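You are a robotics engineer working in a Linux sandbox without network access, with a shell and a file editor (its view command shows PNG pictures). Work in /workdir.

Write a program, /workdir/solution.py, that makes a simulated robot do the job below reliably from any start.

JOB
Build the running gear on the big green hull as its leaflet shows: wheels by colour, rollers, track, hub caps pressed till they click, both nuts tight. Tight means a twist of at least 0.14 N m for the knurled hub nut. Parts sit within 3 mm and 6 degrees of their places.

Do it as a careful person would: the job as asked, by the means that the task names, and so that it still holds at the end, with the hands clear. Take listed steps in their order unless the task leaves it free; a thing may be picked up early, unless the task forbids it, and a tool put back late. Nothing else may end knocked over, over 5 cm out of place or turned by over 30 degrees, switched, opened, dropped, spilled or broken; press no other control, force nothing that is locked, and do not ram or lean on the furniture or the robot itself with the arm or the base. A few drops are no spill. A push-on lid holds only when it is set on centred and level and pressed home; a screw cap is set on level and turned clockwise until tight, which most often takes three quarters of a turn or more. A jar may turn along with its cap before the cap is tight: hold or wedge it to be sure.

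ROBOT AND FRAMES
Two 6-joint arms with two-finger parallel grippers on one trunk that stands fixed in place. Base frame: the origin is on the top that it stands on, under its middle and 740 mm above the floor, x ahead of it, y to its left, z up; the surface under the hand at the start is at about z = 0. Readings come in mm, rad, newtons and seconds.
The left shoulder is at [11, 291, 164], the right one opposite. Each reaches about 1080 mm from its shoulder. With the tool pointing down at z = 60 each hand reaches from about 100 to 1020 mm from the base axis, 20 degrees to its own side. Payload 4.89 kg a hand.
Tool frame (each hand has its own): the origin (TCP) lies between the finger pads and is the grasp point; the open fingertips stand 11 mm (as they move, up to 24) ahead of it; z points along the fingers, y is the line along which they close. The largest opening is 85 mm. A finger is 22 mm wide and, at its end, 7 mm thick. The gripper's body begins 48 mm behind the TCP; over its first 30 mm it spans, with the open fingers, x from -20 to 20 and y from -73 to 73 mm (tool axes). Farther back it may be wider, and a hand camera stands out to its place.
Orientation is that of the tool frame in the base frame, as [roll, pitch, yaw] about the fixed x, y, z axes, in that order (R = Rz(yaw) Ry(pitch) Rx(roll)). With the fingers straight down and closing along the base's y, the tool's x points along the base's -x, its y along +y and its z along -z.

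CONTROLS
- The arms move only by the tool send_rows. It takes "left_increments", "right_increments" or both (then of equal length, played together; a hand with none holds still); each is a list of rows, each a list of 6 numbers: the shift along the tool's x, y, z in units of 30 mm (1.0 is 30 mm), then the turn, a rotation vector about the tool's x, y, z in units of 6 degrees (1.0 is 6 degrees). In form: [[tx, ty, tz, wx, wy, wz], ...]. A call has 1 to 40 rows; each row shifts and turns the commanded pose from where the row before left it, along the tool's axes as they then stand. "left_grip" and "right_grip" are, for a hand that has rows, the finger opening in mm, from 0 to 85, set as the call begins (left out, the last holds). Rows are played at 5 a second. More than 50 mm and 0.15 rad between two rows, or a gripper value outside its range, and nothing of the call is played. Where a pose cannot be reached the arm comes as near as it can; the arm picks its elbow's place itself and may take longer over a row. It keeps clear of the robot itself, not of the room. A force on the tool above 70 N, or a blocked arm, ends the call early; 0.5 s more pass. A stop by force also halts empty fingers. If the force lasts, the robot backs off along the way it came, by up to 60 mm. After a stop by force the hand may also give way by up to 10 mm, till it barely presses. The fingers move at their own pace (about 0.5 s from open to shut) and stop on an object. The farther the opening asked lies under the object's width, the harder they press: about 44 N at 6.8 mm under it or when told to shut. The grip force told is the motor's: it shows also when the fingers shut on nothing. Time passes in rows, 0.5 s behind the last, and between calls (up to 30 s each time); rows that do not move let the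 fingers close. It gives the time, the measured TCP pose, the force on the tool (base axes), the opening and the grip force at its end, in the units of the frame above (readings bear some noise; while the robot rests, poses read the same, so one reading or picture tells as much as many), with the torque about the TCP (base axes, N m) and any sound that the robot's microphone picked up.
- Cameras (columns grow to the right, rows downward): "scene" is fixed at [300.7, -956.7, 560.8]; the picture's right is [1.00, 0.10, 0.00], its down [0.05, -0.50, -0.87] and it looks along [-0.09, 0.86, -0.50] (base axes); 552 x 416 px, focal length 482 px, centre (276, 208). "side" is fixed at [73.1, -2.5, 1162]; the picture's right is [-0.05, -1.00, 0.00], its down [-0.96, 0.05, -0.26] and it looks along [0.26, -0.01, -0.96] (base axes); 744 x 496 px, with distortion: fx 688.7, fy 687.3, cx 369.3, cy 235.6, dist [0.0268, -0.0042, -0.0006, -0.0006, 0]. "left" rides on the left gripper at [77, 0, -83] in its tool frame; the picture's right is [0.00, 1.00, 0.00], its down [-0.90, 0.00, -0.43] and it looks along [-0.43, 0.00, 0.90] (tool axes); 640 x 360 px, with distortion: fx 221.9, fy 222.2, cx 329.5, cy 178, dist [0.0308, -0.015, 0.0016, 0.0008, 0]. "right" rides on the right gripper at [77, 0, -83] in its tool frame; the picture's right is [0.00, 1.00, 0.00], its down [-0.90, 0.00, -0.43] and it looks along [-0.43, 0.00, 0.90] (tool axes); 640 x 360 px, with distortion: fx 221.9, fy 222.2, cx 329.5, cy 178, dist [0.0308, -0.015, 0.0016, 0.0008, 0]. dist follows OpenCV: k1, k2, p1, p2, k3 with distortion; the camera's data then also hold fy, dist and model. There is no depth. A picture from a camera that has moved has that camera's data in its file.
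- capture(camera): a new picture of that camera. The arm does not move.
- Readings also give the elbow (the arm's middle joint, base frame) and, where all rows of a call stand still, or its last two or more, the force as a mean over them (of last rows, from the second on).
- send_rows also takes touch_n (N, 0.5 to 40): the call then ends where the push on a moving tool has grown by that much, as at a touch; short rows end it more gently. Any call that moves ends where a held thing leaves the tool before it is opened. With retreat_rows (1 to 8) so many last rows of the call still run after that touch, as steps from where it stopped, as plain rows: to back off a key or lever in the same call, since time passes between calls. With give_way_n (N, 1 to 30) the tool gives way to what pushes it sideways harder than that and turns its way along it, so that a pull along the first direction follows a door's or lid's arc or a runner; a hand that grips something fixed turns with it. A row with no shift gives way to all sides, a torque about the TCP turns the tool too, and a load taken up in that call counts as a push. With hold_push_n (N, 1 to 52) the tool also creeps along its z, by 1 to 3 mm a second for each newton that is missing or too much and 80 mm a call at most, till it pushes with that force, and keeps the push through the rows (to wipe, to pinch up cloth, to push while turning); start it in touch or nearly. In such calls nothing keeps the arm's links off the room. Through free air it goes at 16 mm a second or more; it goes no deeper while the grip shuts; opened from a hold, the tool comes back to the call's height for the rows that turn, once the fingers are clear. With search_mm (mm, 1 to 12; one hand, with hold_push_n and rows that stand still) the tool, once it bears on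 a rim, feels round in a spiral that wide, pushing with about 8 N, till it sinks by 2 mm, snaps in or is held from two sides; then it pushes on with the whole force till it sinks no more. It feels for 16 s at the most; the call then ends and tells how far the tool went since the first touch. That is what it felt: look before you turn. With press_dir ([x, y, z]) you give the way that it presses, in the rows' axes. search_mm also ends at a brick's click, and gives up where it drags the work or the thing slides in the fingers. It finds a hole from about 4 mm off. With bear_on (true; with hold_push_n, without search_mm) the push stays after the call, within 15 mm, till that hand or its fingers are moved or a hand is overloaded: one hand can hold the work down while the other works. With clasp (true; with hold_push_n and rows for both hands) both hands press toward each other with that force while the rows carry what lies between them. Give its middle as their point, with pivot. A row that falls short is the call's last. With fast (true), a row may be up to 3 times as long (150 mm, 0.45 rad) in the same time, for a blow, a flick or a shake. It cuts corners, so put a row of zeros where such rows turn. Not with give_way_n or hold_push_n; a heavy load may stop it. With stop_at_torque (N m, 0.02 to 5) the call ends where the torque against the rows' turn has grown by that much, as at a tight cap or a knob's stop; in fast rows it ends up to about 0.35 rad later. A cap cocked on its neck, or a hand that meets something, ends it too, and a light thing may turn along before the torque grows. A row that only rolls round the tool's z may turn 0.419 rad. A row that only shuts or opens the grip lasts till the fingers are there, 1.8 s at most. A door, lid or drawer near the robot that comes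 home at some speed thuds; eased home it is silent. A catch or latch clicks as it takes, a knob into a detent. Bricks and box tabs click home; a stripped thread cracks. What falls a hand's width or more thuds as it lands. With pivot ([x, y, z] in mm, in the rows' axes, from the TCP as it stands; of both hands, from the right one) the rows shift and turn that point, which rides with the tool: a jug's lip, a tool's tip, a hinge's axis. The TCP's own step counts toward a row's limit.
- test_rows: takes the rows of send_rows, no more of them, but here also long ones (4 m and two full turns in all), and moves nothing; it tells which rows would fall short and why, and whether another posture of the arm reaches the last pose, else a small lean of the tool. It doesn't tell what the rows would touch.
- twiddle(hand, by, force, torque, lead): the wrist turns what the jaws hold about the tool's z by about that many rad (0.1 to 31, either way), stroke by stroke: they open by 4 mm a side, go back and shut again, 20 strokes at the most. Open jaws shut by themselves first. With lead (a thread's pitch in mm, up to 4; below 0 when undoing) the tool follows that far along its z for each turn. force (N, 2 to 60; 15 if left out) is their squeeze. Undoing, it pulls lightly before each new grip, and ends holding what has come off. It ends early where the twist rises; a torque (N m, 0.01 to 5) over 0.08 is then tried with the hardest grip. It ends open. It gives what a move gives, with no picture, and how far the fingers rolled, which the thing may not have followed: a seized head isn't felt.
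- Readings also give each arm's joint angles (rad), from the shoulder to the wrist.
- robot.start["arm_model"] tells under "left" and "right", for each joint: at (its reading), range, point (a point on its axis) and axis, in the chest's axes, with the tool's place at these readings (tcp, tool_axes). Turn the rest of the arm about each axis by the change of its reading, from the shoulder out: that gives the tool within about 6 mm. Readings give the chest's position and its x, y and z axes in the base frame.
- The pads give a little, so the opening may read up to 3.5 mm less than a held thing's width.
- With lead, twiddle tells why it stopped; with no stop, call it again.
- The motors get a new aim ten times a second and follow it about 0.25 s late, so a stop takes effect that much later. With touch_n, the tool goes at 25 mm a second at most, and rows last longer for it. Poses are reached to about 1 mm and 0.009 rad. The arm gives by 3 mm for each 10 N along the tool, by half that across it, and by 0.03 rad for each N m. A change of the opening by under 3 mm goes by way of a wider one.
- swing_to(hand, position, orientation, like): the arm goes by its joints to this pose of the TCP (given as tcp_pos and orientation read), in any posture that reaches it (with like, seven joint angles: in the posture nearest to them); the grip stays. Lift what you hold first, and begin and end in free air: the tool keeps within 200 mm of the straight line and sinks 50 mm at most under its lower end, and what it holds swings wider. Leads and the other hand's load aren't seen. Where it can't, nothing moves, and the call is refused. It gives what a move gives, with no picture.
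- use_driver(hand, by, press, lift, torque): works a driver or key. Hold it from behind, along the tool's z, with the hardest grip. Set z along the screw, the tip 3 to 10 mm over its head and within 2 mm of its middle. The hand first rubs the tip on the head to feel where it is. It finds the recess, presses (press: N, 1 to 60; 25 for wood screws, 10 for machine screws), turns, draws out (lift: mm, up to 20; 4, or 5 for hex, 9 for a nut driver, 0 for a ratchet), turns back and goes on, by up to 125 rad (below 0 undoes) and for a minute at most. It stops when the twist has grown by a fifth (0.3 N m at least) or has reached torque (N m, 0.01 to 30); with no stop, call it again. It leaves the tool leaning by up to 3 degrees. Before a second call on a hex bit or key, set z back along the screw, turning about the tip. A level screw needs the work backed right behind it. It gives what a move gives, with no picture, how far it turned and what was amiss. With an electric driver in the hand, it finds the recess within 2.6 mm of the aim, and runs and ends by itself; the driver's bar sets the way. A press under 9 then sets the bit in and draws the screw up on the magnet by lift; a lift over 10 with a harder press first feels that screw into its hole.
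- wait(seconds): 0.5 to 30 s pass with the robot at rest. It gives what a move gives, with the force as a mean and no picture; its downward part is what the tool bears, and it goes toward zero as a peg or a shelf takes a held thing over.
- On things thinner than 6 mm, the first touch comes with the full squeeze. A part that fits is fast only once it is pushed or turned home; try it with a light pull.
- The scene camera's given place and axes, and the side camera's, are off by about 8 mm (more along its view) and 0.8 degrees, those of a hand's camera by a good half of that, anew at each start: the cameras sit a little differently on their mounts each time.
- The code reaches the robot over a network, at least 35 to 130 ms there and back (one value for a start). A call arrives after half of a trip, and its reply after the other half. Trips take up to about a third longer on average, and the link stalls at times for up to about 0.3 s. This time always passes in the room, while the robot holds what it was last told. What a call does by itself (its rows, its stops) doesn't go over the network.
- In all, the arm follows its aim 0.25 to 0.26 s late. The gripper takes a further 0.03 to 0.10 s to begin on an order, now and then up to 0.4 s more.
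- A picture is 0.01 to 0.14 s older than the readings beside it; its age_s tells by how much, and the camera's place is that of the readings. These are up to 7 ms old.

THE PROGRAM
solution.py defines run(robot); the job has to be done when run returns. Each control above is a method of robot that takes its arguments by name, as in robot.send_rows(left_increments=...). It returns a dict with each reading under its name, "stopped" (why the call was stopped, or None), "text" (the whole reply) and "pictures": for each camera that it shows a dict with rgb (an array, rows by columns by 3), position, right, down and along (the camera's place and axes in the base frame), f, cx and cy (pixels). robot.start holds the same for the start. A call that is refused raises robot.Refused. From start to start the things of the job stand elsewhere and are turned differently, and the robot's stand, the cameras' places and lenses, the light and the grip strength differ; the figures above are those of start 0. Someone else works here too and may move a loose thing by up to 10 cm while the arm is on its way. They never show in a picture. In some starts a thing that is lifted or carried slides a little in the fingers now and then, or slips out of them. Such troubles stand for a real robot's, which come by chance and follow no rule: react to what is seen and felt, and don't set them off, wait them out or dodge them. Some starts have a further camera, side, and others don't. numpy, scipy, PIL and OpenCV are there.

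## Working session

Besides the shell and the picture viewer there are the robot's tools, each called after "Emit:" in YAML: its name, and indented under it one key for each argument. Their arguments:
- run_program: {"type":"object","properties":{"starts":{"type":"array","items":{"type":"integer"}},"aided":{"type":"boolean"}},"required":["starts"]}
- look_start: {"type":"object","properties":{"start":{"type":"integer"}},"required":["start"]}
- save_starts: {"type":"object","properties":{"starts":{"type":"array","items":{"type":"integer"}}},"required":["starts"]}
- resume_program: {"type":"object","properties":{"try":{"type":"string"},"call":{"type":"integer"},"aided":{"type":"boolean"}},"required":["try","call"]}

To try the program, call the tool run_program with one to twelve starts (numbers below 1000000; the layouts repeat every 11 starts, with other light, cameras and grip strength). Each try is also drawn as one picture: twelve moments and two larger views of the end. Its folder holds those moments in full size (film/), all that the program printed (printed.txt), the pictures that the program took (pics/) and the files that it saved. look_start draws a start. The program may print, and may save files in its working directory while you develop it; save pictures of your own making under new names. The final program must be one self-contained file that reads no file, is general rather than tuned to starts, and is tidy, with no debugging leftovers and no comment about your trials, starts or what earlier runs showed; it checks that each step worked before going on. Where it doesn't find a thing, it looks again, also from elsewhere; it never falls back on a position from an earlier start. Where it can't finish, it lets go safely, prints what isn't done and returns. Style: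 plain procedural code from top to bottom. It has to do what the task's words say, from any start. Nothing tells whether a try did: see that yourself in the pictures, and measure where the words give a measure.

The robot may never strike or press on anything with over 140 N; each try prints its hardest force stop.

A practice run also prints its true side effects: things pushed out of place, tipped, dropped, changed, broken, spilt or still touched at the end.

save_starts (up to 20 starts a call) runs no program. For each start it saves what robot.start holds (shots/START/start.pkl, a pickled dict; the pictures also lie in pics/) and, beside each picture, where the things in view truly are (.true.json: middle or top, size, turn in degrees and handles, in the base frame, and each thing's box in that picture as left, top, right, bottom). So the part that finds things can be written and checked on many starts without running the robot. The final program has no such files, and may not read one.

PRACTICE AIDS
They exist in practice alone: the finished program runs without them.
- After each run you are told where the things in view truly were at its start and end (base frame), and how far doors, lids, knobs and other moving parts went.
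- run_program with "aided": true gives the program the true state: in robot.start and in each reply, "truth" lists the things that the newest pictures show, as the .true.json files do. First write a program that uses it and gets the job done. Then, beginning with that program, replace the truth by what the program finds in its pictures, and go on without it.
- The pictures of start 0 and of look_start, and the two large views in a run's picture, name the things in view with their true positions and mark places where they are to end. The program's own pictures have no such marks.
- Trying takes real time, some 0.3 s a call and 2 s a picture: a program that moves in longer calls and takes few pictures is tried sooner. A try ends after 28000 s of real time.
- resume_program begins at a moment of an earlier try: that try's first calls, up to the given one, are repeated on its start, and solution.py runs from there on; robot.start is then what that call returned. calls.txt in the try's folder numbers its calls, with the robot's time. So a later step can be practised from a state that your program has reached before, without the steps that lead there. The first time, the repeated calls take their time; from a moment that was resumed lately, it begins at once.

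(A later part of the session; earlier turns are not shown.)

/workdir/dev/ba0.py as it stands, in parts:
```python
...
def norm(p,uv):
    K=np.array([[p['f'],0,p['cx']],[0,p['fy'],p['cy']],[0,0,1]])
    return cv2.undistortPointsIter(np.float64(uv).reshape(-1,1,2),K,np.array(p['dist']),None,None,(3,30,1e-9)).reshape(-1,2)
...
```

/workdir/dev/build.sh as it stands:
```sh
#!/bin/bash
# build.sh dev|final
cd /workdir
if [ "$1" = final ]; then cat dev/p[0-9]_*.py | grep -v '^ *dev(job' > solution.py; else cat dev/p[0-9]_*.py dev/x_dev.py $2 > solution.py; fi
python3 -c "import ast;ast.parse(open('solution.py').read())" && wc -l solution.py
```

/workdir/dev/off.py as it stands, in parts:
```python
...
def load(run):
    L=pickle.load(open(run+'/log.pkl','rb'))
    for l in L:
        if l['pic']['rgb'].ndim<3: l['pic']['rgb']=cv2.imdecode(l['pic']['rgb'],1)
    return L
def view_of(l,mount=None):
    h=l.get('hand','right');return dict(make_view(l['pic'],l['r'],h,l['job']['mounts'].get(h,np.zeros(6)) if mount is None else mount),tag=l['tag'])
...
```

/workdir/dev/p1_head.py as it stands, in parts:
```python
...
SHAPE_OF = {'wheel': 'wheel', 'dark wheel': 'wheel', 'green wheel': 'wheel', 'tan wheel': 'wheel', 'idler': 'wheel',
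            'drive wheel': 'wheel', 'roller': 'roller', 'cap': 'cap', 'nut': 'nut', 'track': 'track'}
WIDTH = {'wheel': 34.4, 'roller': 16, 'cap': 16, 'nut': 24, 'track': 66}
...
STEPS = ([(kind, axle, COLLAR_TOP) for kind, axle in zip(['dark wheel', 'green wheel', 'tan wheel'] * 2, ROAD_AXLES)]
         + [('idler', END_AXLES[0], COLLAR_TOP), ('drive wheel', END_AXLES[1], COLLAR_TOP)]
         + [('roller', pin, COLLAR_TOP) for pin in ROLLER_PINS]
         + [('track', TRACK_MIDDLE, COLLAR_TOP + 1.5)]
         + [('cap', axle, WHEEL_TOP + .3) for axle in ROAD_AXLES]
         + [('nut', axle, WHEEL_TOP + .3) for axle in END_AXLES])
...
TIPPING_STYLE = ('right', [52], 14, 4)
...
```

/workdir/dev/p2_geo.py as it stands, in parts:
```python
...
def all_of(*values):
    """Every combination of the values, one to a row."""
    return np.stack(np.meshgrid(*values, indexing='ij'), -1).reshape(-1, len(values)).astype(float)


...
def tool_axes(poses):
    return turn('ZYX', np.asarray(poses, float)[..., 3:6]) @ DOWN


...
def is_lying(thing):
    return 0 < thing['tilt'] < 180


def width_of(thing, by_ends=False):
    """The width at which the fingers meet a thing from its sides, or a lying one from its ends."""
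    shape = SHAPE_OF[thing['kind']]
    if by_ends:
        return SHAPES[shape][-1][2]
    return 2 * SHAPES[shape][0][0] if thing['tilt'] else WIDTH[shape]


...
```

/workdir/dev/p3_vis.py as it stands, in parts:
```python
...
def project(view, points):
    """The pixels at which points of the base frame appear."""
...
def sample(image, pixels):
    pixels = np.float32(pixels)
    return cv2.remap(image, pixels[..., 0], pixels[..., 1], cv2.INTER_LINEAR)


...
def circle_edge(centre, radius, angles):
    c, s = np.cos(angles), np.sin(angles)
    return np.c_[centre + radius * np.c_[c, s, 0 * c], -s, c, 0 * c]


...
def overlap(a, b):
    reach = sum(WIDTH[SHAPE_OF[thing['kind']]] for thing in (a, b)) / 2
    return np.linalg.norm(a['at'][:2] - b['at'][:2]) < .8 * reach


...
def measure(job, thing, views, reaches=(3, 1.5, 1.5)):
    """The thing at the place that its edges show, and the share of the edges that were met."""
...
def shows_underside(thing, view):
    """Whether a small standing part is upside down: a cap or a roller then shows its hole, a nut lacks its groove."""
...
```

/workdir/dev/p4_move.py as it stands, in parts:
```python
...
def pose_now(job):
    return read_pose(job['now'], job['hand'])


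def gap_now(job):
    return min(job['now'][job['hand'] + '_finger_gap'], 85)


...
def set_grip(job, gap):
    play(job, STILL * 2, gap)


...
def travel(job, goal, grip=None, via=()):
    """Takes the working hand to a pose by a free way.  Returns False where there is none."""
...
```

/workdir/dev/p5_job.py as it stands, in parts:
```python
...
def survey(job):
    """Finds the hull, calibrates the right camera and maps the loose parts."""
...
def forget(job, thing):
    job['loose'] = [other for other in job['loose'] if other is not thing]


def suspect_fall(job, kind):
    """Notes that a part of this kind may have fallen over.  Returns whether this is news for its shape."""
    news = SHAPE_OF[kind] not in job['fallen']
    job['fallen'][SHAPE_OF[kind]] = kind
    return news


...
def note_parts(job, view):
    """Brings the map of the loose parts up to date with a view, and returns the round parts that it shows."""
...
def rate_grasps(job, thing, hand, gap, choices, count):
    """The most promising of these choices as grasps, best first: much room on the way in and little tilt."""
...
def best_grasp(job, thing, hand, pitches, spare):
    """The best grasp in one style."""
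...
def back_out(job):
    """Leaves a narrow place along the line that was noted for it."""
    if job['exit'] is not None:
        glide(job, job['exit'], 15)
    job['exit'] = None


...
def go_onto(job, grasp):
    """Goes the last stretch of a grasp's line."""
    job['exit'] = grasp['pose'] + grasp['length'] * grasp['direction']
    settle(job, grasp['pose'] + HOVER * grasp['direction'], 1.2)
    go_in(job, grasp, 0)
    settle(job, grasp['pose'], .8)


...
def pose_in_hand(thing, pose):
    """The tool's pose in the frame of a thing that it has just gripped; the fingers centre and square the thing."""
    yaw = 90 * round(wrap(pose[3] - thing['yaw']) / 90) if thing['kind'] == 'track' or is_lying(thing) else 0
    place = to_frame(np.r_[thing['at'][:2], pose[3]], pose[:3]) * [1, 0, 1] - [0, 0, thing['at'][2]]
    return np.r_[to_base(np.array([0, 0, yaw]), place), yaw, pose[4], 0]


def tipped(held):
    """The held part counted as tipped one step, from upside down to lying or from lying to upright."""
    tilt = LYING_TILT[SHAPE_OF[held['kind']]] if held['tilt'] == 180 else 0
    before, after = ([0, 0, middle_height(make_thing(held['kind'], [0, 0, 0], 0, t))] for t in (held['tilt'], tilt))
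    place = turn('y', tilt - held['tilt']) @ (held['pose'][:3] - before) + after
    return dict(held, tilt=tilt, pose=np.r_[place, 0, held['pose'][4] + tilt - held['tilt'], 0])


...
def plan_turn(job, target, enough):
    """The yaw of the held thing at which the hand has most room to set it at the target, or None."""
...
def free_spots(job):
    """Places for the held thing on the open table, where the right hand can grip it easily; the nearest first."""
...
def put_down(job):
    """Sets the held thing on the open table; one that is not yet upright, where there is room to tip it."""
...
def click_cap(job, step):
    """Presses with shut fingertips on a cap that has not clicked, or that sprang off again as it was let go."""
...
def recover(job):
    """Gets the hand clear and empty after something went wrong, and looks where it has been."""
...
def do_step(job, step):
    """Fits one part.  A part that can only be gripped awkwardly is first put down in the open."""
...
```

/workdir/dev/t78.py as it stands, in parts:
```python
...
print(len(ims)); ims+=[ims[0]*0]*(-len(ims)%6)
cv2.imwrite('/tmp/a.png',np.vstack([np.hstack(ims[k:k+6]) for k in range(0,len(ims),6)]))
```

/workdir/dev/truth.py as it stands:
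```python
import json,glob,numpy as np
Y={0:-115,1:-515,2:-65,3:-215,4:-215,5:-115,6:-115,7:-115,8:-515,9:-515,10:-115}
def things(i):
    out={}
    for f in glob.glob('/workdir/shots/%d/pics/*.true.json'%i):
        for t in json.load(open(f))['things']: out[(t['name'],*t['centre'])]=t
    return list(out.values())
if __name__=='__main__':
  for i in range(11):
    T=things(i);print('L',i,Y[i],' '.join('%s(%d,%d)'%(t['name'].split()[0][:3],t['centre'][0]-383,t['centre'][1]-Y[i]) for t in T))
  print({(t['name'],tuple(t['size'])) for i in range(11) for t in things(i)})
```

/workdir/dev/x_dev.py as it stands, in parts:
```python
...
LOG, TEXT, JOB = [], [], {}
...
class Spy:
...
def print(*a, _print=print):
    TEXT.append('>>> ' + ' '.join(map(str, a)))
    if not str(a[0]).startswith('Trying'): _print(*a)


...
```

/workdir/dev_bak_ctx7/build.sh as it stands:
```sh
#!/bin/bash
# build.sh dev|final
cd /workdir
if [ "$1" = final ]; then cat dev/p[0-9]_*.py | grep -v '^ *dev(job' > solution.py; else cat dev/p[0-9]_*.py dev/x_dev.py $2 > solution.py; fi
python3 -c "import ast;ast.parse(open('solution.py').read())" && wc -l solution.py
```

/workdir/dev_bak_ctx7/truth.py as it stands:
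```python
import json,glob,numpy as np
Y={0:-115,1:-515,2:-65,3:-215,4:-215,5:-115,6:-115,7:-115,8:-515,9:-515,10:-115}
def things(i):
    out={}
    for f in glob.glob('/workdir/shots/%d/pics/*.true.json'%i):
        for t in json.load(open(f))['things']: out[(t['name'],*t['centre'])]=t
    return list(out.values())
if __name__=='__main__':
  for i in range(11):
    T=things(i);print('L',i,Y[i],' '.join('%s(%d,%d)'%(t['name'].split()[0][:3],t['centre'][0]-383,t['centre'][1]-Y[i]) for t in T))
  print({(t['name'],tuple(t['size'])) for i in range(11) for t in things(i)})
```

Emit:
resume_program:
  try: "022_start10"
  call: 211
  aided: true

```text
start 10: the program ran to its end; ended at 482 s after 87 calls; force stops 0; side effects: none; picture: runs/023_start10/film.png
truly, at the start (base frame, mm): road wheel middle [340.0, 254.0, 10.0], turned -104.0 degrees; road wheel middle [64.0, 99.0, 10.0], turned -136.0 degrees; road wheel middle [329.0, 338.0, 10.0], turned -105.0 degrees; road wheel middle [400.0, 164.0, 10.0], turned -77.0 degrees; road wheel middle [227.0, 147.0, 10.0], turned -94.0 degrees; road wheel middle [137.0, 162.0, 10.0], turned -31.0 degrees; idler wheel middle [532.0, 153.0, 10.0], turned -79.0 degrees; toothed drive wheel middle [577.0, 224.0, 10.0], turned 53.0 degrees; return roller middle [510.0, -287.0, 10.0], turned -83.0 degrees; return roller middle [435.0, -429.0, 10.0], turned -87.0 degrees; return roller middle [479.0, -374.0, 10.0], turned 7.0 degrees; moulded track middle [191.0, -191.0, 9.0], turned -98.0 degrees; hub cap middle [294.0, -171.0, 6.0], turned -176.0 degrees; hub cap middle [312.0, -337.0, 6.0], turned 58.0 degrees; hub cap middle [275.0, -415.0, 6.0], turned -108.0 degrees; hub cap middle [318.0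, -243.0, 6.0], turned 126.0 degrees
truly, at the end (base frame, mm): road wheel middle [340.0, 254.0, 10.0], turned -104.0 degrees; road wheel middle [64.0, 99.0, 10.0], turned -136.0 degrees; road wheel middle [329.0, 338.0, 10.0], turned -105.0 degrees; road wheel middle [382.0, 13.0, 162.0], turned -101.0 degrees; road wheel middle [227.0, 147.0, 10.0], turned -94.0 degrees; road wheel middle [137.0, 162.0, 10.0], turned -31.0 degrees; idler wheel middle [532.0, 153.0, 10.0], turned -79.0 degrees; toothed drive wheel middle [577.0, 224.0, 10.0], turned 53.0 degrees; return roller middle [510.0, -287.0, 10.0], turned -83.0 degrees; return roller middle [413.0, -13.0, 162.0], turned 67.0 degrees; return roller middle [479.0, -374.0, 10.0], turned 7.0 degrees; moulded track middle [191.0, -191.0, 9.0], turned -98.0 degrees; hub cap middle [294.0, -171.0, 6.0], turned -176.0 degrees; hub cap middle [312.0, -337.0, 6.0], turned 58.0 degrees; hub cap middle [275.0, -415.0, 6.0], turned -108.0 degrees; hub cap middle [318.0, -243.0, 6.0], turned 126.0 degrees
```

```bash
cd /workdir; cat runs/023_start10/probe.txt | cut -c1-400; grep -v '   ! ' runs/023_start10/log.txt | sed -E 's/ F\[[^]]*\] M\[[^]]*\]//' | cut -c1-150 | head -32
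```

```text
[('roller', array([281., -92.,   0.]), 0, 0), ('roller', array([ 509., -288.,    0.]), 0, 0), ('roller', array([ 479., -374.,    0.]), 0, 0)]
fitted 481.9
c60 t418 1  plan g84.7 kind=rolle at=[281.4 -92. ] ch=[0. 0. 0. 0. 0.] tilt=0 room=13.00 len=60 hand=r 
c71 t465 1 roller shut g16.1 kind=rolle at=[281.7 -91.6] ch=[0. 0. 0. 0. 0.] tilt=0 room=13.00 len=60 hand=r 
c78 t470 1 roller over g16.1 dhull=[-0.3  0.1 -0.1] share=0.65 dheld=[-0.2  0.2  0.3  0.   0.3  0. ] met=0.69 
c83 t477 1 roller set g16.1 miss=[-0.3  0.1 -0.1 -0.2  0.1 -0.1] 
c84 t479 1 roller touch g16.1 foot=151.07 
c84 t479 1 roller done g16.1 miss=[ 0.8  0.  -0.9 -0.2  0.1 -0.1] 
c87 t482 1  home g24.5 shift=[ 0.7  0.1 -0.4] share=0.82 
```

```bash
cd /workdir; cat > dev/e10.py <<'E'


def run(robot):
    global plan_grasp
    job = dict(robot=Spy(robot), now=robot.start, hand='right', heard='', mounts={}, hull=None, bench=None, fitted=[], loose=[], fallen={}, held=None, exit=None, blocked=[])
    JOB.update(n=0, t0=0, real={}); out = open('probe.txt', 'w')
    def P(*a): out.write(' '.join(map(str, a)) + '\n'); out.flush()
    _plan = plan_grasp; FOCUS = [None]; FORCE = [False]
    def plan_grasp(job, things):
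        if FOCUS[0] is None: return _plan(job, things)
        th = sorted(things, key=lambda t: np.linalg.norm(t['at'][:2] - FOCUS[0][:2]))[0]
        if FORCE[0] and is_lying(th):
            g = rate_grasps(job, th, 'right', width_of(th) + 14, all_of(th['yaw'] + 90 + 180 * np.arange(-2, 2), [20], [0], [-7, 0, 7], [0], [0], [0, 1]), 30)[0]
            return g
        return _plan(job, [th])
    _put = put_down
    def put2(job):
        if abs(job['held']['pose'][3]) == 90: FORCE[0] = False; P('  end grip done', job['now']['time'], job['held'])
        _put(job); FOCUS[0] = job['loose'][-1]['at']
    globals()['put_down'] = put2
    try:
        survey(job)
        for k in (8, 0, 12, 6, 18):
            step = STEPS[k]; kind = step[0]; FOCUS[0] = None; JOB['bad'] = 0
            try:
                gs = [best_grasp(job, th, 'right', [52], 14) for th in job['loose'] if th['kind'] == kind]
                grasp = max(gs, key=lambda g: g['merit']); th = grasp['thing']
                if k > 6 and grasp['room'] > 4 and travel(job, grasp['pose'] + grasp['length'] * grasp['direction'], grasp['gap']):
                    go_onto(job, grasp); pose = pose_now(job); set_grip(job, 0); forget(job, th)
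                    if abs(gap_now(job) - WIDTH[SHAPE_OF[kind]]) > 3: P('missed', kind); set_grip(job, 50); back_out(job)
                    else:
                        job['held'] = dict(kind=kind, tilt=180, pose=pose_in_hand(th, pose), width=gap_now(job)); back_out(job)
                        job['held'] = tipped(job['held']); put_down(job); suspect_fall(job, kind); FORCE[0] = True
                        P(kind, 'upset at', FOCUS[0], 't', job['now']['time'], 'n', JOB['n'])
                do_step(job, step)
                if kind == 'cap': click_cap(job, step)
                job['fitted'].append(step); P('   fitted', kind, job['now']['time'], JOB['n'], job['fallen'])
            except Trouble as e:
                P('trouble', e); recover(job)
    except Exception:
        P(traceback.format_exc())
    out.close(); pickle.dump(LOG, open('log.pkl', 'wb')); pickle.dump(JOB.get('calls'), open('calls.pkl', 'wb')); open('log.txt', 'w').write('\n'.join(TEXT) + '\n')
E
dev/build.sh dev dev/e10.py
```

```text
1905 solution.py
```

Emit:
run_program:
  starts: [4,5,8]
  aided: true

```text
start 4: the program ran to its end; ended at 1465 s after 801 calls; force stops 0; side effects: none; picture: runs/024_start4/film.png
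truly, at the start (base frame, mm): road wheel middle [334.0, 166.0, 10.0], turned -85.0 degrees; road wheel middle [242.0, 67.0, 10.0], turned -119.0 degrees; road wheel middle [472.0, 131.0, 10.0], turned 86.0 degrees; road wheel middle [431.0, 56.0, 10.0], turned 9.0 degrees; road wheel middle [334.0, 47.0, 10.0], turned 140.0 degrees; road wheel middle [171.0, 117.0, 10.0], turned -90.0 degrees; idler wheel middle [636.0, 89.0, 10.0], turned -11.0 degrees; toothed drive wheel middle [575.0, 177.0, 10.0], turned 29.0 degrees; return roller middle [516.0, -379.0, 10.0], turned -88.0 degrees; return roller middle [390.0, -538.0, 10.0], turned -84.0 degrees; return roller middle [385.0, -491.0, 10.0], turned 8.0 degrees; moulded track middle [262.0, -200.0, 9.0], turned -98.0 degrees; hub cap middle [310.0, -501.0, 6.0], turned -112.0 degrees; hub cap middle [165.0, -390.0, 6.0], turned 151.0 degrees; hub cap middle [120.0, -534.0, 6.0], turned 63.0 degrees; hub cap middle [277.0, -458.0, 6.0], turned -124.0 degrees
truly, at the end (base frame, mm): road wheel middle [383.0, -86.0, 162.0], turned -68.0 degrees; road wheel middle [242.0, 67.0, 10.0], turned -119.0 degrees; road wheel middle [472.0, 131.0, 10.0], turned 86.0 degrees; road wheel middle [431.0, 56.0, 10.0], turned 9.0 degrees; road wheel middle [334.0, 47.0, 10.0], turned 140.0 degrees; road wheel middle [171.0, 117.0, 10.0], turned -90.0 degrees; idler wheel middle [405.0, -41.0, 162.0], turned 29.0 degrees; toothed drive wheel middle [575.0, 177.0, 10.0], turned 29.0 degrees; return roller middle [516.0, -379.0, 10.0], turned -88.0 degrees; return roller middle [205.0, -32.0, 8.0], turned 20.0 degrees; return roller middle [385.0, -491.0, 10.0], turned 8.0 degrees; moulded track middle [262.0, -200.0,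 9.0], turned -98.0 degrees; hub cap middle [182.0, -136.0, 7.0], turned -63.0 degrees; hub cap middle [382.0, -86.0, 178.0], turned -119.0 degrees; hub cap middle [120.0, -534.0, 6.0], turned 63.0 degrees; hub cap middle [306.0, -488.0, 6.0], turned -124.0 degrees

start 5: the program ran to its end; ended at 751 s after 427 calls; force stops 0; side effects: none; picture: runs/024_start5/film.png
truly, at the start (base frame, mm): road wheel middle [317.0, 239.0, 10.0], turned 42.0 degrees; road wheel middle [194.0, 151.0, 10.0], turned -58.0 degrees; road wheel middle [455.0, 290.0, 10.0], turned -102.0 degrees; road wheel middle [500.0, 142.0, 10.0], turned 178.0 degrees; road wheel middle [447.0, 204.0, 10.0], turned -104.0 degrees; road wheel middle [272.0, 159.0, 10.0], turned 66.0 degrees; idler wheel middle [648.0, 159.0, 10.0], turned 34.0 degrees; toothed drive wheel middle [545.0, 269.0, 10.0], turned 180.0 degrees; return roller middle [454.0, -383.0, 10.0], turned -157.0 degrees; return roller middle [503.0, -316.0, 10.0], turned -57.0 degrees; return roller middle [466.0, -434.0, 10.0], turned 31.0 degrees; moulded track middle [207.0, -87.0, 9.0], turned -110.0 degrees; hub cap middle [270.0, -343.0, 6.0], turned -155.0 degrees; hub cap middle [407.0, -444.0, 6.0], turned -128.0 degrees; hub cap middle [188.0, -376.0, 6.0], turned 62.0 degrees; hub cap middle [311.0, -352.0, 6.0], turned 60.0 degrees
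truly, at the end (base frame, mm): road wheel middle [382.0, 14.0, 162.0], turned 122.0 degrees; road wheel middle [194.0, 151.0, 10.0], turned -58.0 degrees; road wheel middle [455.0, 290.0, 10.0], turned -102.0 degrees; road wheel middle [500.0, 142.0, 10.0], turned 178.0 degrees; road wheel middle [447.0, 204.0, 10.0], turned -104.0 degrees; road wheel middle [272.0, 159.0, 10.0], turned 66.0 degrees; idler wheel middle [404.0, 59.0, 162.0], turned 6.0 degrees; toothed drive wheel middle [545.0, 269.0, 10.0], turned 180.0 degrees; return roller middle [454.0, -383.0, 10.0], turned -157.0 degrees; return roller middle [503.0, -316.0, 10.0], turned -57.0 degrees; return roller middle [413.0, -12.0, 162.0], turned 141.0 degrees; moulded track middle [207.0, -87.0, 9.0], turned -110.0 degrees; hub cap middle [270.0, -343.0, 6.0], turned -155.0 degrees; hub cap middle [360.0, -412.0, 6.0], turned -137.0 degrees; hub cap middle [188.0, -376.0, 6.0], turned 62.0 degrees; hub cap middle [382.0, 14.0, 178.0], turned 80.0 degrees

start 8: the program ran to its end; ended at 783 s after 425 calls; force stops 0; side effects: none; picture: runs/024_start8/film.png
truly, at the start (base frame, mm): road wheel middle [343.0, -170.0, 10.0], turned -99.0 degrees; road wheel middle [190.0, -289.0, 10.0], turned -76.0 degrees; road wheel middle [417.0, -146.0, 10.0], turned -115.0 degrees; road wheel middle [434.0, -225.0, 10.0], turned -102.0 degrees; road wheel middle [300.0, -233.0, 10.0], turned -87.0 degrees; road wheel middle [225.0, -163.0, 10.0], turned 20.0 degrees; idler wheel middle [561.0, -201.0, 10.0], turned -78.0 degrees; toothed drive wheel middle [485.0, -73.0, 10.0], turned 65.0 degrees; return roller middle [467.0, -809.0, 10.0], turned -56.0 degrees; return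 roller middle [284.0, -774.0, 10.0], turned 167.0 degrees; return roller middle [491.0, -874.0, 10.0], turned 27.0 degrees; moulded track middle [273.0, -477.0, 9.0], turned -91.0 degrees; hub cap middle [125.0, -779.0, 6.0], turned 50.0 degrees; hub cap middle [194.0, -847.0, 6.0], turned 156.0 degrees; hub cap middle [265.0, -857.0, 6.0], turned -122.0 degrees; hub cap middle [283.0, -736.0, 6.0], turned 140.0 degrees
truly, at the end (base frame, mm): road wheel middle [382.0, -387.0, 162.0], turned -99.0 degrees; road wheel middle [190.0, -289.0, 10.0], turned -76.0 degrees; road wheel middle [417.0, -146.0, 10.0], turned -115.0 degrees; road wheel middle [434.0, -225.0, 10.0], turned -102.0 degrees; road wheel middle [300.0, -233.0, 10.0], turned -87.0 degrees; road wheel middle [225.0, -163.0, 10.0], turned 20.0 degrees; idler wheel middle [404.0, -341.0, 162.0], turned -57.0 degrees; toothed drive wheel middle [485.0, -73.0, 10.0], turned 65.0 degrees; return roller middle [467.0, -809.0, 10.0], turned -56.0 degrees; return roller middle [413.0, -412.0, 162.0], turned -115.0 degrees; return roller middle [491.0, -874.0, 10.0], turned 27.0 degrees; moulded track middle [273.0, -477.0, 9.0], turned -91.0 degrees; hub cap middle [125.0, -779.0, 6.0], turned 50.0 degrees; hub cap middle [194.0, -847.0, 6.0], turned 156.0 degrees; hub cap middle [265.0, -857.0, 6.0], turned -122.0 degrees; hub cap middle [283.0, -736.0, 6.0], turned 140.0 degrees
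```

```bash
cd /workdir; for s in 4 5 8; do echo == $s; cut -c1-170 runs/024_start$s/probe.txt; done; grep -v '   ! ' runs/024_start4/log.txt | sed -E 's/ F\[[^]]*\] M\[[^]]*\]//' | grep -vE ' (set|touch|done|home|push) ' | sed -E 's/ kind=/ /; s/ hand=r//; s/len=[0-9]+//' | cut -c1-125 | head -64
```

```text
== 4
roller upset at [202.9 -35.    0. ] t 107.5 n 71
  end grip done 126.7 {'kind': 'roller', 'tilt': 90, 'pose': array([ -0. ,   6. ,  32.7, -90. ,  20.1,   0. ]), 'width': 16}
  end grip done 158.4 {'kind': 'roller', 'tilt': 90, 'pose': array([  0. ,  -0.2,  30.1, -90. ,  -0.1,   0. ]), 'width': 16}
  end grip done 187.2 {'kind': 'roller', 'tilt': 90, 'pose': array([ -0. ,   0.4,  30.3, -90. ,   0.1,   0. ]), 'width': 16}
  end grip done 214.3 {'kind': 'roller', 'tilt': 90, 'pose': array([ -0. ,   0.5,  30.8, -90. ,  -0.2,   0. ]), 'width': 16}
  end grip done 247.1 {'kind': 'roller', 'tilt': 90, 'pose': array([  0. ,  -0.4,  30.4, -90. ,  -0.1,   0. ]), 'width': 16}
  end grip done 276.6 {'kind': 'roller', 'tilt': 90, 'pose': array([ -0. ,   0.6,  29.9, -90. ,  -0.2,   0. ]), 'width': 16}
  end grip done 305.5 {'kind': 'roller', 'tilt': 90, 'pose': array([  0. ,  -0.1,  31. , -90. ,   0. ,   0. ]), 'width': 16}
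  end grip done 337.1 {'kind': 'roller', 'tilt': 90, 'pose': array([ -0. ,   0.4,  30.2, -90. ,   0. ,   0. ]), 'width': 16}
  end grip done 367.3 {'kind': 'roller', 'tilt': 90, 'pose': array([  0. ,  -0.1,  30.9, -90. ,   0. ,   0. ]), 'width': 16}
  end grip done 398.1 {'kind': 'roller', 'tilt': 90, 'pose': array([  0. ,  -0.3,  30.1, -90. ,  -0.1,   0. ]), 'width': 16}
  end grip done 428.7 {'kind': 'roller', 'tilt': 90, 'pose': array([  0. ,  -0. ,  29.6, -90. ,  -0.1,   0. ]), 'width': 16}
  end grip done 459.0 {'kind': 'roller', 'tilt': 90, 'pose': array([  0. ,  -0.1,  30.4, -90. ,  -0.1,   0. ]), 'width': 16}
trouble the roller could not be fitted
   fitted dark wheel 513.5 282 {'roller': 'roller'}
cap upset at [ 282.7 -595.     0. ] t 552.2 n 300
  end grip done 572.3 {'kind': 'cap', 'tilt': 90, 'pose': array([  0. ,  -1. ,  29.3, -90. ,  20. ,   0. ]), 'width': 10.5}
  end grip done 628.6 {'kind': 'cap', 'tilt': 90, 'pose': array([  0. ,  -0.1,  27.2, -90. ,   0. ,   0. ]), 'width': 10.5}
   fitted cap 1351.2 722 {'roller': 'roller', 'cap': 'cap'}
   fitted idler 1414.5 775 {'roller': 'roller', 'cap': 'cap'}
   fitted nut 1464.8 801 {'roller': 'roller', 'cap': 'cap'}
== 5
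roller upset at [ 283.2 -254.8    0. ] t 118.3 n 78
  end grip done 164.2 {'kind': 'roller', 'tilt': 90, 'pose': array([ -0. ,   4.9,  32.9, -90. ,  20. ,   0. ]), 'width': 16}
   fitted roller 321.1 192 {'roller': 'roller'}
   fitted dark wheel 354.8 215 {'roller': 'roller'}
missed cap
   fitted cap 425.3 254 {'roller': 'roller'}
   fitted idler 490.1 287 {'roller': 'roller'}
nut upset at [ 283.2 -254.8    0. ] t 539.2 n 310
  end grip done 570.5 {'kind': 'nut', 'tilt': 90, 'pose': array([ -0. ,   5.2,  28.7, -90. ,  20. ,   0. ]), 'width': 10}
   fitted nut 751.0 427 {'roller': 'roller', 'nut': 'nut'}
== 8
roller upset at [ 242.8 -735.3    0. ] t 101.3 n 74
  end grip done 121.8 {'kind': 'roller', 'tilt': 90, 'pose': array([ -0. ,   5.7,  33.2, -90. ,  20. ,   0. ]), 'width': 16}
   fitted roller 264.8 165 {'roller': 'roller'}
   fitted dark wheel 293.3 183 {'roller': 'roller'}
cap upset at [ 162.8 -875.3    0. ] t 324.5 n 196
  end grip done 348.1 {'kind': 'cap', 'tilt': 90, 'pose': array([  0. ,  -7.8,  28.6, -90. ,  20.1,   0. ]), 'width': 10.5}
   fitted cap 512.1 288 {'roller': 'roller', 'cap': 'cap'}
   fitted idler 538.5 306 {'roller': 'roller', 'cap': 'cap'}
nut upset at [ 162.8 -875.3    0. ] t 572.2 n 320
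  end grip done 603.1 {'kind': 'nut', 'tilt': 90, 'pose': array([  0. ,  -8.6,  28.9, -90. ,  20.2,   0. ]), 'width': 10}
   fitted nut 783.4 425 {'roller': 'roller', 'cap': 'cap', 'nut': 'nut'}
c69 t105 0 roller put g16.1 foot=5.70 at=[202.9 -35.    0. ] 
c71 t108 0  plan g23.5 rolle at=[202.9 -35. ] ch=[-50.  20.   0.  -7.   0.] tilt=90 room=7.25  
c81 t125 0 roller shut g20.6 rolle at=[203.9 -32.4] ch=[-50.  20.   0.  -7.   0.] tilt=90 room=7.25  
c86 t141 0 roller put g20.6 foot=-0.10 at=[202.9 -35.    0. ] 
c88 t144 0  plan g28.5 rolle at=[202.9 -35. ] ch=[20.  0.  0.  0.  0.] tilt=90 room=8.58  
c96 t156 0 roller shut g20.7 rolle at=[203.6 -34.4] ch=[20.  0.  0.  0.  0.] tilt=90 room=8.58  
c101 t169 0 roller put g20.7 foot=-0.10 at=[202.9 -35.    0. ] 
c103 t172 0  plan g28.8 rolle at=[202.9 -35. ] ch=[20.  0.  0.  0.  0.] tilt=90 room=8.58  
c112 t185 0 roller shut g20.6 rolle at=[207.1 -32.5] ch=[20.  0.  0.  0.  0.] tilt=90 room=8.58  
c117 t198 0 roller put g20.6 foot=0.10 at=[202.9 -35.    0. ] 
c119 t201 0  plan g28.9 rolle at=[202.9 -35. ] ch=[20.  0.  0.  0.  0.] tilt=90 room=8.58  
c126 t212 0 roller shut g20.5 rolle at=[203.2 -34.5] ch=[20.  0.  0.  0.  0.] tilt=90 room=8.58  
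c131 t226 0 roller put g20.5 foot=-0.10 at=[202.9 -35.    0. ] 
c133 t228 0  plan g28.9 rolle at=[202.9 -35. ] ch=[20.  0.  0.  0.  0.] tilt=90 room=8.58  
c144 t245 0 roller shut g20.4 rolle at=[203.7 -35.2] ch=[20.  0.  0.  0.  0.] tilt=90 room=8.58  
c149 t260 0 roller put g20.4 foot=-0.50 at=[202.9 -35.    0. ] 
c151 t263 0  plan g28.7 rolle at=[202.9 -35. ] ch=[20.  0.  0.  0.  0.] tilt=90 room=8.58  
c158 t275 0 roller shut g20.3 rolle at=[201.9 -34.5] ch=[20.  0.  0.  0.  0.] tilt=90 room=8.58  
c163 t289 0 roller put g20.3 foot=0.30 at=[202.9 -35.    0. ] 
c165 t292 0  plan g28.8 rolle at=[202.9 -35. ] ch=[20.  0.  0.  0.  0.] tilt=90 room=8.58  
c172 t304 0 roller shut g20.5 rolle at=[201.9 -34.5] ch=[20.  0.  0.  0.  0.] tilt=90 room=8.58  
c177 t319 0 roller put g20.5 foot=-0.20 at=[202.9 -35.    0. ] 
c179 t321 0  plan g28.5 rolle at=[202.9 -35. ] ch=[20.  0.  0.  0.  0.] tilt=90 room=8.58  
c187 t335 0 roller shut g20.6 rolle at=[204.9 -35.3] ch=[20.  0.  0.  0.  0.] tilt=90 room=8.58  
c192 t350 0 roller put g20.6 foot=1.10 at=[202.9 -35.    0. ] 
c194 t353 0  plan g28.5 rolle at=[202.9 -35. ] ch=[20.  0.  0.  0.  0.] tilt=90 room=8.58  
c201 t366 0 roller shut g20.6 rolle at=[200.2 -36.3] ch=[20.  0.  0.  0.  0.] tilt=90 room=8.58  
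c206 t380 0 roller put g20.6 foot=0.20 at=[202.9 -35.    0. ] 
c208 t382 0  plan g28.6 rolle at=[202.9 -35. ] ch=[20.  0.  0.  0.  0.] tilt=90 room=8.58  
c216 t396 0 roller shut g20.6 rolle at=[201.3 -34.3] ch=[20.  0.  0.  0.  0.] tilt=90 room=8.58  
c221 t410 0 roller put g20.6 foot=0.00 at=[202.9 -35.    0. ] 
c223 t413 0  plan g28.4 rolle at=[202.9 -35. ] ch=[20.  0.  0.  0.  0.] tilt=90 room=8.58  
c232 t427 0 roller shut g20.7 rolle at=[203.1 -33.5] ch=[20.  0.  0.  0.  0.] tilt=90 room=8.58  
c237 t440 0 roller put g20.7 foot=0.20 at=[202.9 -35.    0. ] 
c239 t443 0  plan g28.6 rolle at=[202.9 -35. ] ch=[20.  0.  0.  0.  0.] tilt=90 room=8.58  
c248 t457 0 roller shut g20.4 rolle at=[203.9 -33.9] ch=[20.  0.  0.  0.  0.] tilt=90 room=8.58  
c253 t471 0 roller put g20.4 foot=-0.10 at=[202.9 -35.    0. ] 
c257 t475 0  plan g44.8 dark  at=[333.9 166.3] ch=[0. 0. 0. 0. 0.] tilt=0 room=13.00  
c268 t496 0 dark wheel shut g34.4 dark  at=[334.3 166. ] ch=[0. 0. 0. 0. 0.] tilt=0 room=13.00  
c273 t501 0 dark wheel over g34.4 dhull=[-0.   0.2  0.1] share=0.72 dheld=[ 0.1  0.  -0.1  0.   0.1  0. ] met=0.78 
c298 t549 1 cap put g15.9 foot=5.45 at=[ 282.7 -595.     0. ] 
c300 t552 1  plan g24.2 cap at=[ 282.7 -595. ] ch=[-50.  20.   0.   0.   0.] tilt=90 room=9.54  
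c307 t570 1 cap shut g12.0 cap at=[ 282.5 -596.2] ch=[-50.  20.   0.   0.   0.] tilt=90 room=9.54  
c313 t587 1 cap put g12.0 foot=0.10 at=[ 202.9 -115.     0. ] 
c315 t590 1  plan g20.0 cap at=[ 202.9 -115. ] ch=[110.  52.   0.   0.   0.] tilt=90 room=6.46  
c320 t605 1  plan g29.9 cap at=[ 203.4 -115.6] ch=[30.  0.  0.  0.  0.] tilt=90 room=11.43  
c329 t627 1 cap shut g11.5 cap at=[ 205.1 -114.5] ch=[30.  0.  0.  0.  0.] tilt=90 room=10.53  
c334 t637 1 cap put g11.5 foot=-1.80 at=[ 202.9 -115.     0. ] 
c336 t640 1  plan g20.1 cap at=[ 202.9 -115. ] ch=[110.  52.   0.   0.   0.] tilt=90 room=6.46  
c347 t663 1 cap shut g15.7 cap at=[ 204.7 -111.7] ch=[110.  52.   0.   0.   0.] tilt=90 room=7.34  
c352 t675 1 cap put g15.7 foot=7.59 at=[ 162.9 -115.     0. ] 
c354 t678 1  plan g23.7 cap at=[ 162.9 -115. ] ch=[0. 0. 0. 0. 0.] tilt=0 room=13.01  
c359 t687 1  plan g34.0 cap at=[ 164.  -114.9] ch=[40. 52.  0.  0.  0.] tilt=180 room=11.08  
c366 t700 1 cap shut g16.2 cap at=[ 162.3 -115.7] ch=[40. 52.  0.  0.  0.] tilt=180 room=11.08  
c372 t714 1 cap put g16.2 foot=6.07 at=[283. 105.   0.] 
c374 t717 1  plan g24.1 cap at=[283. 105.] ch=[40. 52.  0.  0.  0.] tilt=90 room=6.28  
c379 t724 1  plan g30.1 cap at=[299.6 119.5] ch=[45.  0.  0.  0.  0.] tilt=90 room=11.43  
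c389 t738 1 cap shut g16.0 cap at=[299.  119.4] ch=[45.  0.  0.  0.  0.] tilt=90 room=11.43  
c394 t748 1 cap put g16.0 foot=-0.20 at=[142.9 -95.    0. ] 
c396 t750 1  plan g24.0 cap at=[142.9 -95. ] ch=[40. 52.  0.  0.  0.] tilt=90 room=9.47  
c401 t760 1  plan g30.1 cap at=[143.5 -95.9] ch=[53. 52.  0.  0.  0.] tilt=90 room=9.47  
c406 t768 1  plan g30.1 cap at=[142.6 -94.8] ch=[27. 52.  0.  0.  0.] tilt=90 room=9.47  
c411 t776 1  plan g30.1 cap at=[143.5 -95.8] ch=[48. 52.  0.  0.  0.] tilt=90 room=9.47  
c416 t784 1  plan g30.1 cap at=[142.8 -94.6] ch=[29. 52.  0.  0.  0.] tilt=90 room=9.47  
```

```bash
cd /workdir; grep -v '   ! ' runs/024_start4/log.txt | sed -E 's/ F\[[^]]*\] M\[[^]]*\]//' | grep -vE ' (set|touch|done|home|push) ' | sed -E 's/ kind=/ /; s/ hand=r//; s/len=[0-9]+//; s/  0\.  0\.  0\.//' | cut -c1-100 | sed -n 65,130p; cat > dev/t83.py <<'E'
exec(open('/workdir/dev/off.py').read())
L=load('/workdir/runs/024_start4')
l=[l for l in L if l['tag']=='shut'][1]; print(l['n'])
job=dict(l['job'],now=l['r'])
for spot in free_spots(job)[:60:3]:
    yaw=plan_turn(job,spot,6); r=None
    if yaw is not None: r=[round(best_grasp(job,dict(spot,yaw=y),*TIPPING_STYLE[:3])['room'],1) for y in (yaw,40,70,90,140)]
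    print(spot['at'][:2].round(),yaw,r)
E
python3 dev/t83.py
```

```text
c421 t792 1  plan g30.1 cap at=[143.5 -96. ] ch=[50. 52.] tilt=90 room=9.47  
c426 t800 1  plan g30.1 cap at=[142.5 -94.9] ch=[34. 52.] tilt=90 room=9.47  
c431 t808 1  plan g30.1 cap at=[141.9 -95.2] ch=[53.  0.] tilt=90 room=11.43  
>>> Trying again: the hand did not get to a cap.
c436 t819 1  trouble g34.2  
c439 t820 1  plan g44.7 cap at=[142.5 -96.7] ch=[37. 52.] tilt=90 room=9.47  
c444 t836 1  plan g30.1 cap at=[143.6 -96. ] ch=[53. 52.] tilt=90 room=9.47  
c449 t845 1  plan g30.1 cap at=[142.7 -95. ] ch=[29. 52.] tilt=90 room=9.47  
c454 t855 1  plan g30.1 cap at=[143.5 -95.9] ch=[52. 52.] tilt=90 room=9.47  
c459 t864 1  plan g30.1 cap at=[142.6 -94.5] ch=[27. 52.] tilt=90 room=9.47  
c464 t871 1  plan g30.1 cap at=[143.2 -95.9] ch=[49. 52.] tilt=90 room=9.47  
c469 t879 1  plan g30.1 cap at=[142.5 -94.7] ch=[30. 52.] tilt=90 room=9.47  
c474 t886 1  plan g30.1 cap at=[143.1 -95.7] ch=[49. 52.] tilt=90 room=9.47  
>>> Trying again: the hand did not get to a cap.
c479 t894 1  trouble g30.1  
c482 t895 1  plan g44.8 cap at=[142.6 -94.7] ch=[27. 52.] tilt=90 room=9.47  
c487 t908 1  plan g30.2 cap at=[143.9 -95.8] ch=[52. 52.] tilt=90 room=9.47  
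c492 t916 1  plan g30.2 cap at=[142.5 -95.1] ch=[29. 52.] tilt=90 room=9.47  
c497 t924 1  plan g30.2 cap at=[143.5 -96.3] ch=[52. 52.] tilt=90 room=9.47  
c502 t932 1  plan g30.2 cap at=[142.6 -94.9] ch=[31. 52.] tilt=90 room=9.47  
c507 t941 1  plan g30.2 cap at=[143.4 -95.9] ch=[49. 52.] tilt=90 room=9.47  
c521 t964 1 cap shut g16.1 cap at=[144.2 -96.1] ch=[49. 52.] tilt=90 room=9.47  
c526 t976 1 cap put g16.1 foot=8.27 at=[162.9 -95.    0. ] 
c528 t979 1  plan g24.2 cap at=[162.9 -95. ] ch=[0. 0. 0. 0. 0.] tilt=0 room=13.01  
c533 t989 1  plan g33.9 cap at=[154.9 -93.9] ch=[0. 0. 0. 0. 0.] tilt=0 room=13.01  
c542 t1006 1 cap shut g16.1 cap at=[155.8 -94. ] ch=[0. 0. 0. 0. 0.] tilt=0 room=13.01  
c550 t1012 1 cap over g16.1 dhull=[ 0.1 -0.1  0. ] share=0.76 dheld=[0.4 0.  0.1 0.  0.  0. ] met=0.
c557 t1031 1 cap search g16.1 foot=171.32 
c561 t1034 1 cap over g16.1 dhull=[-0.5  0.8 -0.1] share=0.72 dheld=[-0.2 -0.   0.  -0.   0.   0. ] 
c571 t1056 1 cap search g16.1 foot=171.39 
c575 t1058 1 cap over g16.1 dhull=[ 0.   0.1 -0.1] share=0.72 dheld=[ 0.  -0.1 -0.  -0.   0.  -0. ] 
c585 t1083 1 cap search g16.1 foot=170.20 
>>> Trying again: the cap did not go on.
c586 t1084 1 cap trouble g16.1  
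c593 t1093 1 cap put g16.1 foot=-1.10 at=[ 182.9 -135.     0. ] 
c595 t1096 1  plan g24.7 cap at=[ 182.9 -135. ] ch=[0. 0. 0. 0. 0.] tilt=0 room=13.01  
c605 t1117 1 cap shut g15.5 cap at=[ 183.6 -135.5] ch=[0. 0. 0. 0. 0.] tilt=0 room=13.01  
c613 t1123 1 cap over g15.5 dhull=[ 1.  -1.4  0. ] share=0.71 dheld=[-0.1 -0.3  0.  -0.   0.  -0. ] 
c623 t1148 1 cap search g15.5 foot=170.25 
c627 t1151 1 cap over g15.5 dhull=[-0.9  1.   0.1] share=0.70 dheld=[ 0.1  0.1  0.1  0.  -0.   0. ] 
c635 t1174 1 cap search g15.5 foot=170.19 
c639 t1176 1 cap over g15.5 dhull=[ 0.1 -1.2 -0.1] share=0.71 dheld=[-2.2  0.2 -0.2  0.   0.2  0. ] 
c649 t1205 1 cap search g15.5 foot=170.39 
>>> Trying again: the cap did not go on.
c650 t1206 1 cap trouble g15.5  
c656 t1216 1 cap put g15.5 foot=-1.51 at=[ 182.9 -135.     0. ] 
c658 t1218 1  plan g24.2 cap at=[ 182.9 -135. ] ch=[0. 0. 0. 0. 0.] tilt=0 room=13.01  
c663 t1229 1  plan g34.3 cap at=[ 163.1 -391.1] ch=[-0. 66. 27.  1. -0.] tilt=0 room=7.17  
c673 t1258 1  pulled g0.0 pull=[ 35.4 -35.4] went=[ 34.4 -35.2  -5.3] 
c676 t1261 1  plan g0.0 cap at=[ 172.3 -397.5] ch=[10. 40.] tilt=0 room=7.13  
c687 t1286 1 cap shut g15.9 cap at=[ 172.  -397.6] ch=[10. 40.] tilt=0 room=6.87  
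c692 t1296 1 cap put g15.9 foot=-0.10 at=[ 182.9 -175.     0. ] 
c694 t1299 1  plan g24.0 cap at=[ 182.9 -175. ] ch=[0. 0. 0. 0. 0.] tilt=0 room=13.01  
c699 t1313 1  plan g33.9 cap at=[ 182.8 -175.1] ch=[-60.   0.   0.   0.   0.] tilt=0 room=13.01  
c705 t1329 1 cap shut g16.2 cap at=[ 183.  -173.9] ch=[-60.   0.   0.   0.   0.] tilt=0 room=13.01  
c712 t1335 1 cap over g16.2 dhull=[0.  1.4 0.1] share=0.71 dheld=[-0.4  0.2  0.2  0.  -0.   0. ] met
c722 t1351 2  plan g23.9 idler at=[635.2  88.5] ch=[-20.   0.   0.   0.   0.] tilt=0 room=12.11  han
c764 t1400 2 idler shut g34.0 idler at=[635.6  88.3] ch=[-20.   0.   0.   0.   0.] tilt=0 room=11.92
c770 t1407 2 idler over g34.0 dhull=[ 0.4 -0.1  0. ] share=0.77 dheld=[-0.4  0.1 -0.4  0.   0.2 -0. 
c775 t1414 3  plan g42.1 nut at=[ 456.3 -522.3] ch=[0. 0. 0. 0. 0.] tilt=0 room=13.09  
c788 t1440 3 nut shut g24.2 nut at=[ 456.3 -521.9] ch=[0. 0. 0. 0. 0.] tilt=0 room=13.09  
c793 t1448 3 nut over g24.2 dhull=[-0.4 -0.1  0. ] share=0.72 dheld=[-0.5  0.   0.4 -0.  -0.1  0. ] 
c798 t1458 3 nut turned g24.2 foot=177.18 
c799 t1462 3 nut pull g24.2 foot=177.18 
97
[203. -35.] 110.0 [np.float64(-45.3), np.float64(6.6), np.float64(6.6), np.float64(-31.2), np.float64(-78.9)]
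[203. -55.] 110.0 [np.float64(-15.7), np.float64(6.6), np.float64(6.6), np.float64(1.2), np.float64(-86.4)]
[203. -75.] 110.0 [np.float64(4.7), np.float64(6.6), np.float64(6.6), np.float64(6.6), np.float64(-89.9)]
[203. -95.] 110.0 [np.float64(5.5), np.float64(6.6), np.float64(6.6), np.float64(6.6), np.float64(-90.4)]
[163. -95.] 110.0 [np.float64(-27.6), np.float64(6.6), np.float64(6.6), np.float64(6.6), np.float64(-104.7)]
[ 163. -115.] 110.0 [np.float64(-31.0), np.float64(6.6), np.float64(6.6), np.float64(6.6), np.float64(-107.6)]
[ 183. -135.] 110.0 [np.float64(-15.6), np.float64(6.1), np.float64(6.6), np.float64(6.6), np.float64(-107.3)]
[ 143. -135.] 110.0 [np.float64(-56.0), np.float64(6.6), np.float64(6.6), np.float64(6.4), np.float64(-108.4)]
[ 123. -135.] 110.0 [np.float64(-66.9), np.float64(6.6), np.float64(6.6), np.float64(-9.0), np.float64(-108.4)]
[ 123. -155.] 110.0 [np.float64(-71.9), np.float64(6.6), np.float64(6.6), np.float64(6.1), np.float64(-109.0)]
[163. -75.] 110.0 [np.float64(-19.1), np.float64(6.6), np.float64(6.6), np.float64(0.2), np.float64(-99.4)]
[283.  85.] 110.0 [np.float64(-94.8), np.float64(6.6), np.float64(6.6), np.float64(-6.3), np.float64(-80.4)]
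[ 203. -135.] 110.0 [np.float64(2.8), np.float64(-5.4), np.float64(5.2), np.float64(6.5), np.float64(-88.3)]
[ 183. -195.] 110.0 [np.float64(-2.2), np.float64(0.5), np.float64(6.6), np.float64(6.6), np.float64(-66.3)]
[ 203. -155.] 110.0 [np.float64(2.0), np.float64(-12.7), np.float64(2.4), np.float64(3.6), np.float64(-102.4)]
[283. 125.] 110.0 [np.float64(-93.3), np.float64(-3.2), np.float64(0.1), np.float64(-19.6), np.float64(-110.5)]
[ 263. -195.] 100.0 [np.float64(1.6), np.float64(-41.5), np.float64(0.3), np.float64(1.2), np.float64(-17.2)]
[ 263. -175.] 100.0 [np.float64(-1.2), np.float64(-41.5), np.float64(0.5), np.float64(-1.5), np.float64(-18.5)]
[203.  85.] 80.0 [np.float64(-63.1), np.float64(-1.1), np.float64(-19.2), np.float64(-106.0), np.float64(4.0)]
```

```bash
cd /workdir; cat > dev/t81.py <<'E'
exec(open('/workdir/dev/off.py').read())
L=load(sys.argv[1]); lo,hi=int(sys.argv[2]),int(sys.argv[3]); kind=sys.argv[4]
sel=[l for l in L if lo<=l['n']<=hi and l['tag'] in ('confirm','shut')][:12]
ims=[]
for l in sel:
    v=view_of(l); a=v['rgb'][:,:,::-1].copy(); ths=[t for t in l['job']['loose'] if t['kind']==kind]
    tip=v['pose'][:3]+tool_axes(v['pose'])[:,2]*(20 if l['tag']=='shut' else 80)
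    u=np.int32(project(v,tip)); c=cv2.getRectSubPix(a,(80,80),tuple(map(float,u)))
    c=cv2.resize(c[::-1,::-1],None,fx=4,fy=4,interpolation=2); cv2.putText(c,'%s %d'%(l['tag'],l['n']),(5,15),0,.5,(0,255,255)); ims.append(c)
while len(ims)%4: ims.append(0*ims[0])
cv2.imwrite('/tmp/a.png',np.vstack([np.hstack(ims[i:i+4]) for i in range(0,len(ims),4)]))
E
python3 dev/t81.py runs/024_start4 505 665 cap
```

```text
(no output)
```

View /tmp/a.png

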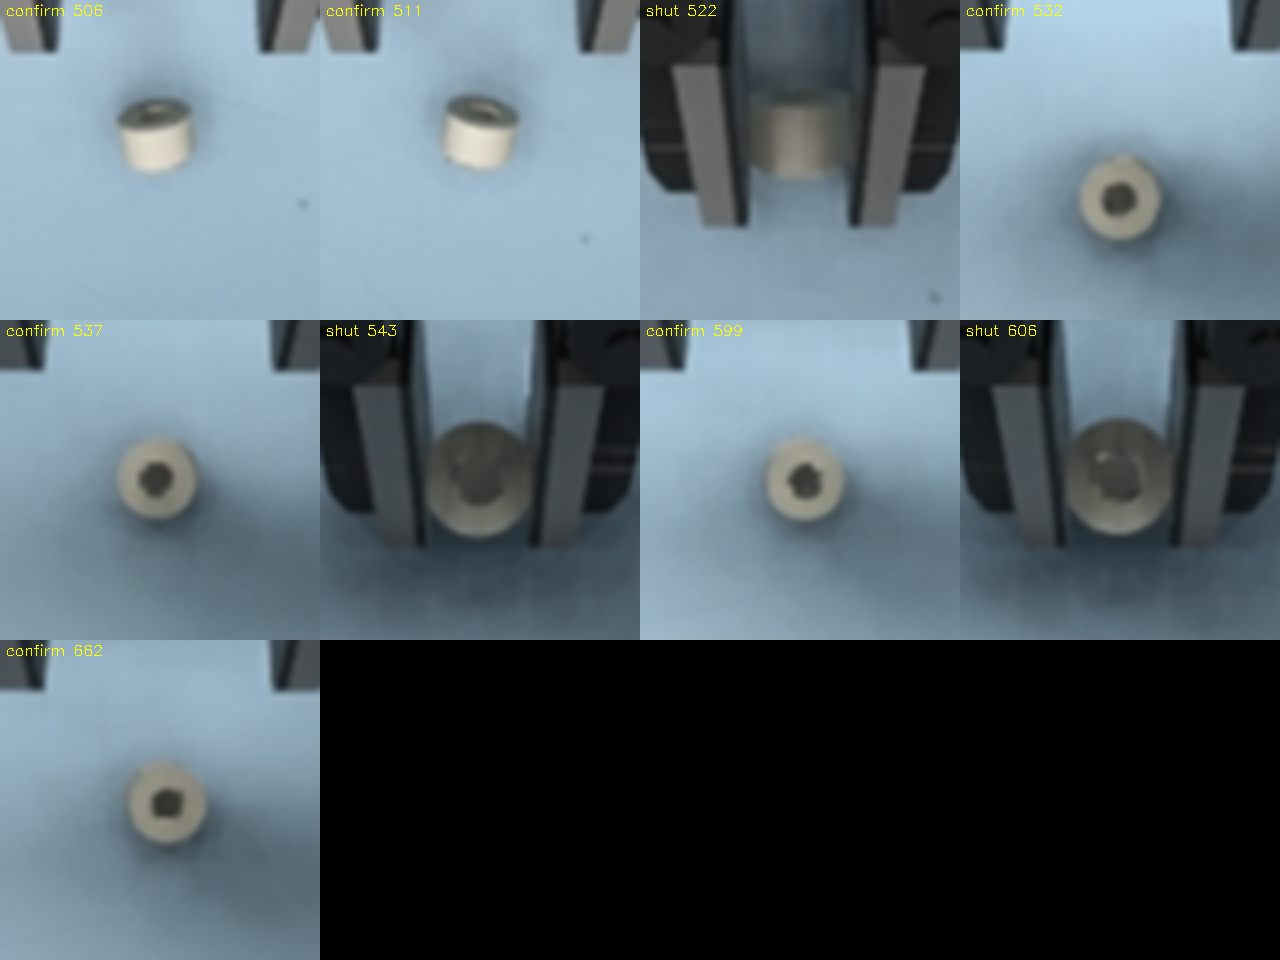

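```bash
cd /workdir; cat > dev/t84.py <<'E'
exec(open('/workdir/dev/off.py').read())
L=load('/workdir/runs/024_start4')
for l in [l for l in L if l['n'] in (532,537,599,662)]:
    job=dict(l['job'],now=l['r']); v=view_of(l)
    th=min([t for t in job['loose'] if t['kind']=='cap'],key=lambda t:np.linalg.norm(t['at'][:2]-v['pose'][:2]))
    parts=[p for p in note_parts(job,v) if overlap(p,th)]
    print(l['n'],th['at'],[(p['kind'],p['at'],p['tilt'],round(p['match'],2)) for p in parts])
    for g in parts+[th]:
        s,share=measure(job,g,[v]); top=s['at']+[0,0,10.5]
        rings=np.array([circle_edge(top,r,np.radians(np.arange(0,360,6)))[:,:3] for r in (0.1,1.5,3,4.7,6)])
        light=np.log(sample(v['soft'],project(v,rings)).mean(2)**2+4)
        print('   ',s['at'],round(share,2),shows_underside(dict(s,kind='cap'),v),np.median(light,1))
E
python3 dev/t84.py
```

```text
532 [162.9  -94.98   0.  ] [('cap', array([153.23, -94.46,   0.  ]), 0, np.float32(0.88))]
    [154.9  -93.92   0.  ] 0.65 False [4.53 4.68 4.93 4.96 4.96]
    [162.59 -94.11   0.  ] 0.22 False [5.02 5.03 5.03 5.03 5.04]
537 [154.9  -93.92   0.  ] []
    [155.75 -94.     0.  ] 0.61 False [4.61 4.71 4.95 4.95 4.94]
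599 [ 182.88 -134.99    0.  ] []
    [ 183.61 -135.49    0.  ] 0.61 False [4.61 4.81 5.02 5.03 5.03]
662 [ 182.88 -134.99    0.  ] []
    [ 183.34 -137.29    0.  ] 0.56 False [4.74 4.84 4.91 4.94 4.95]
```

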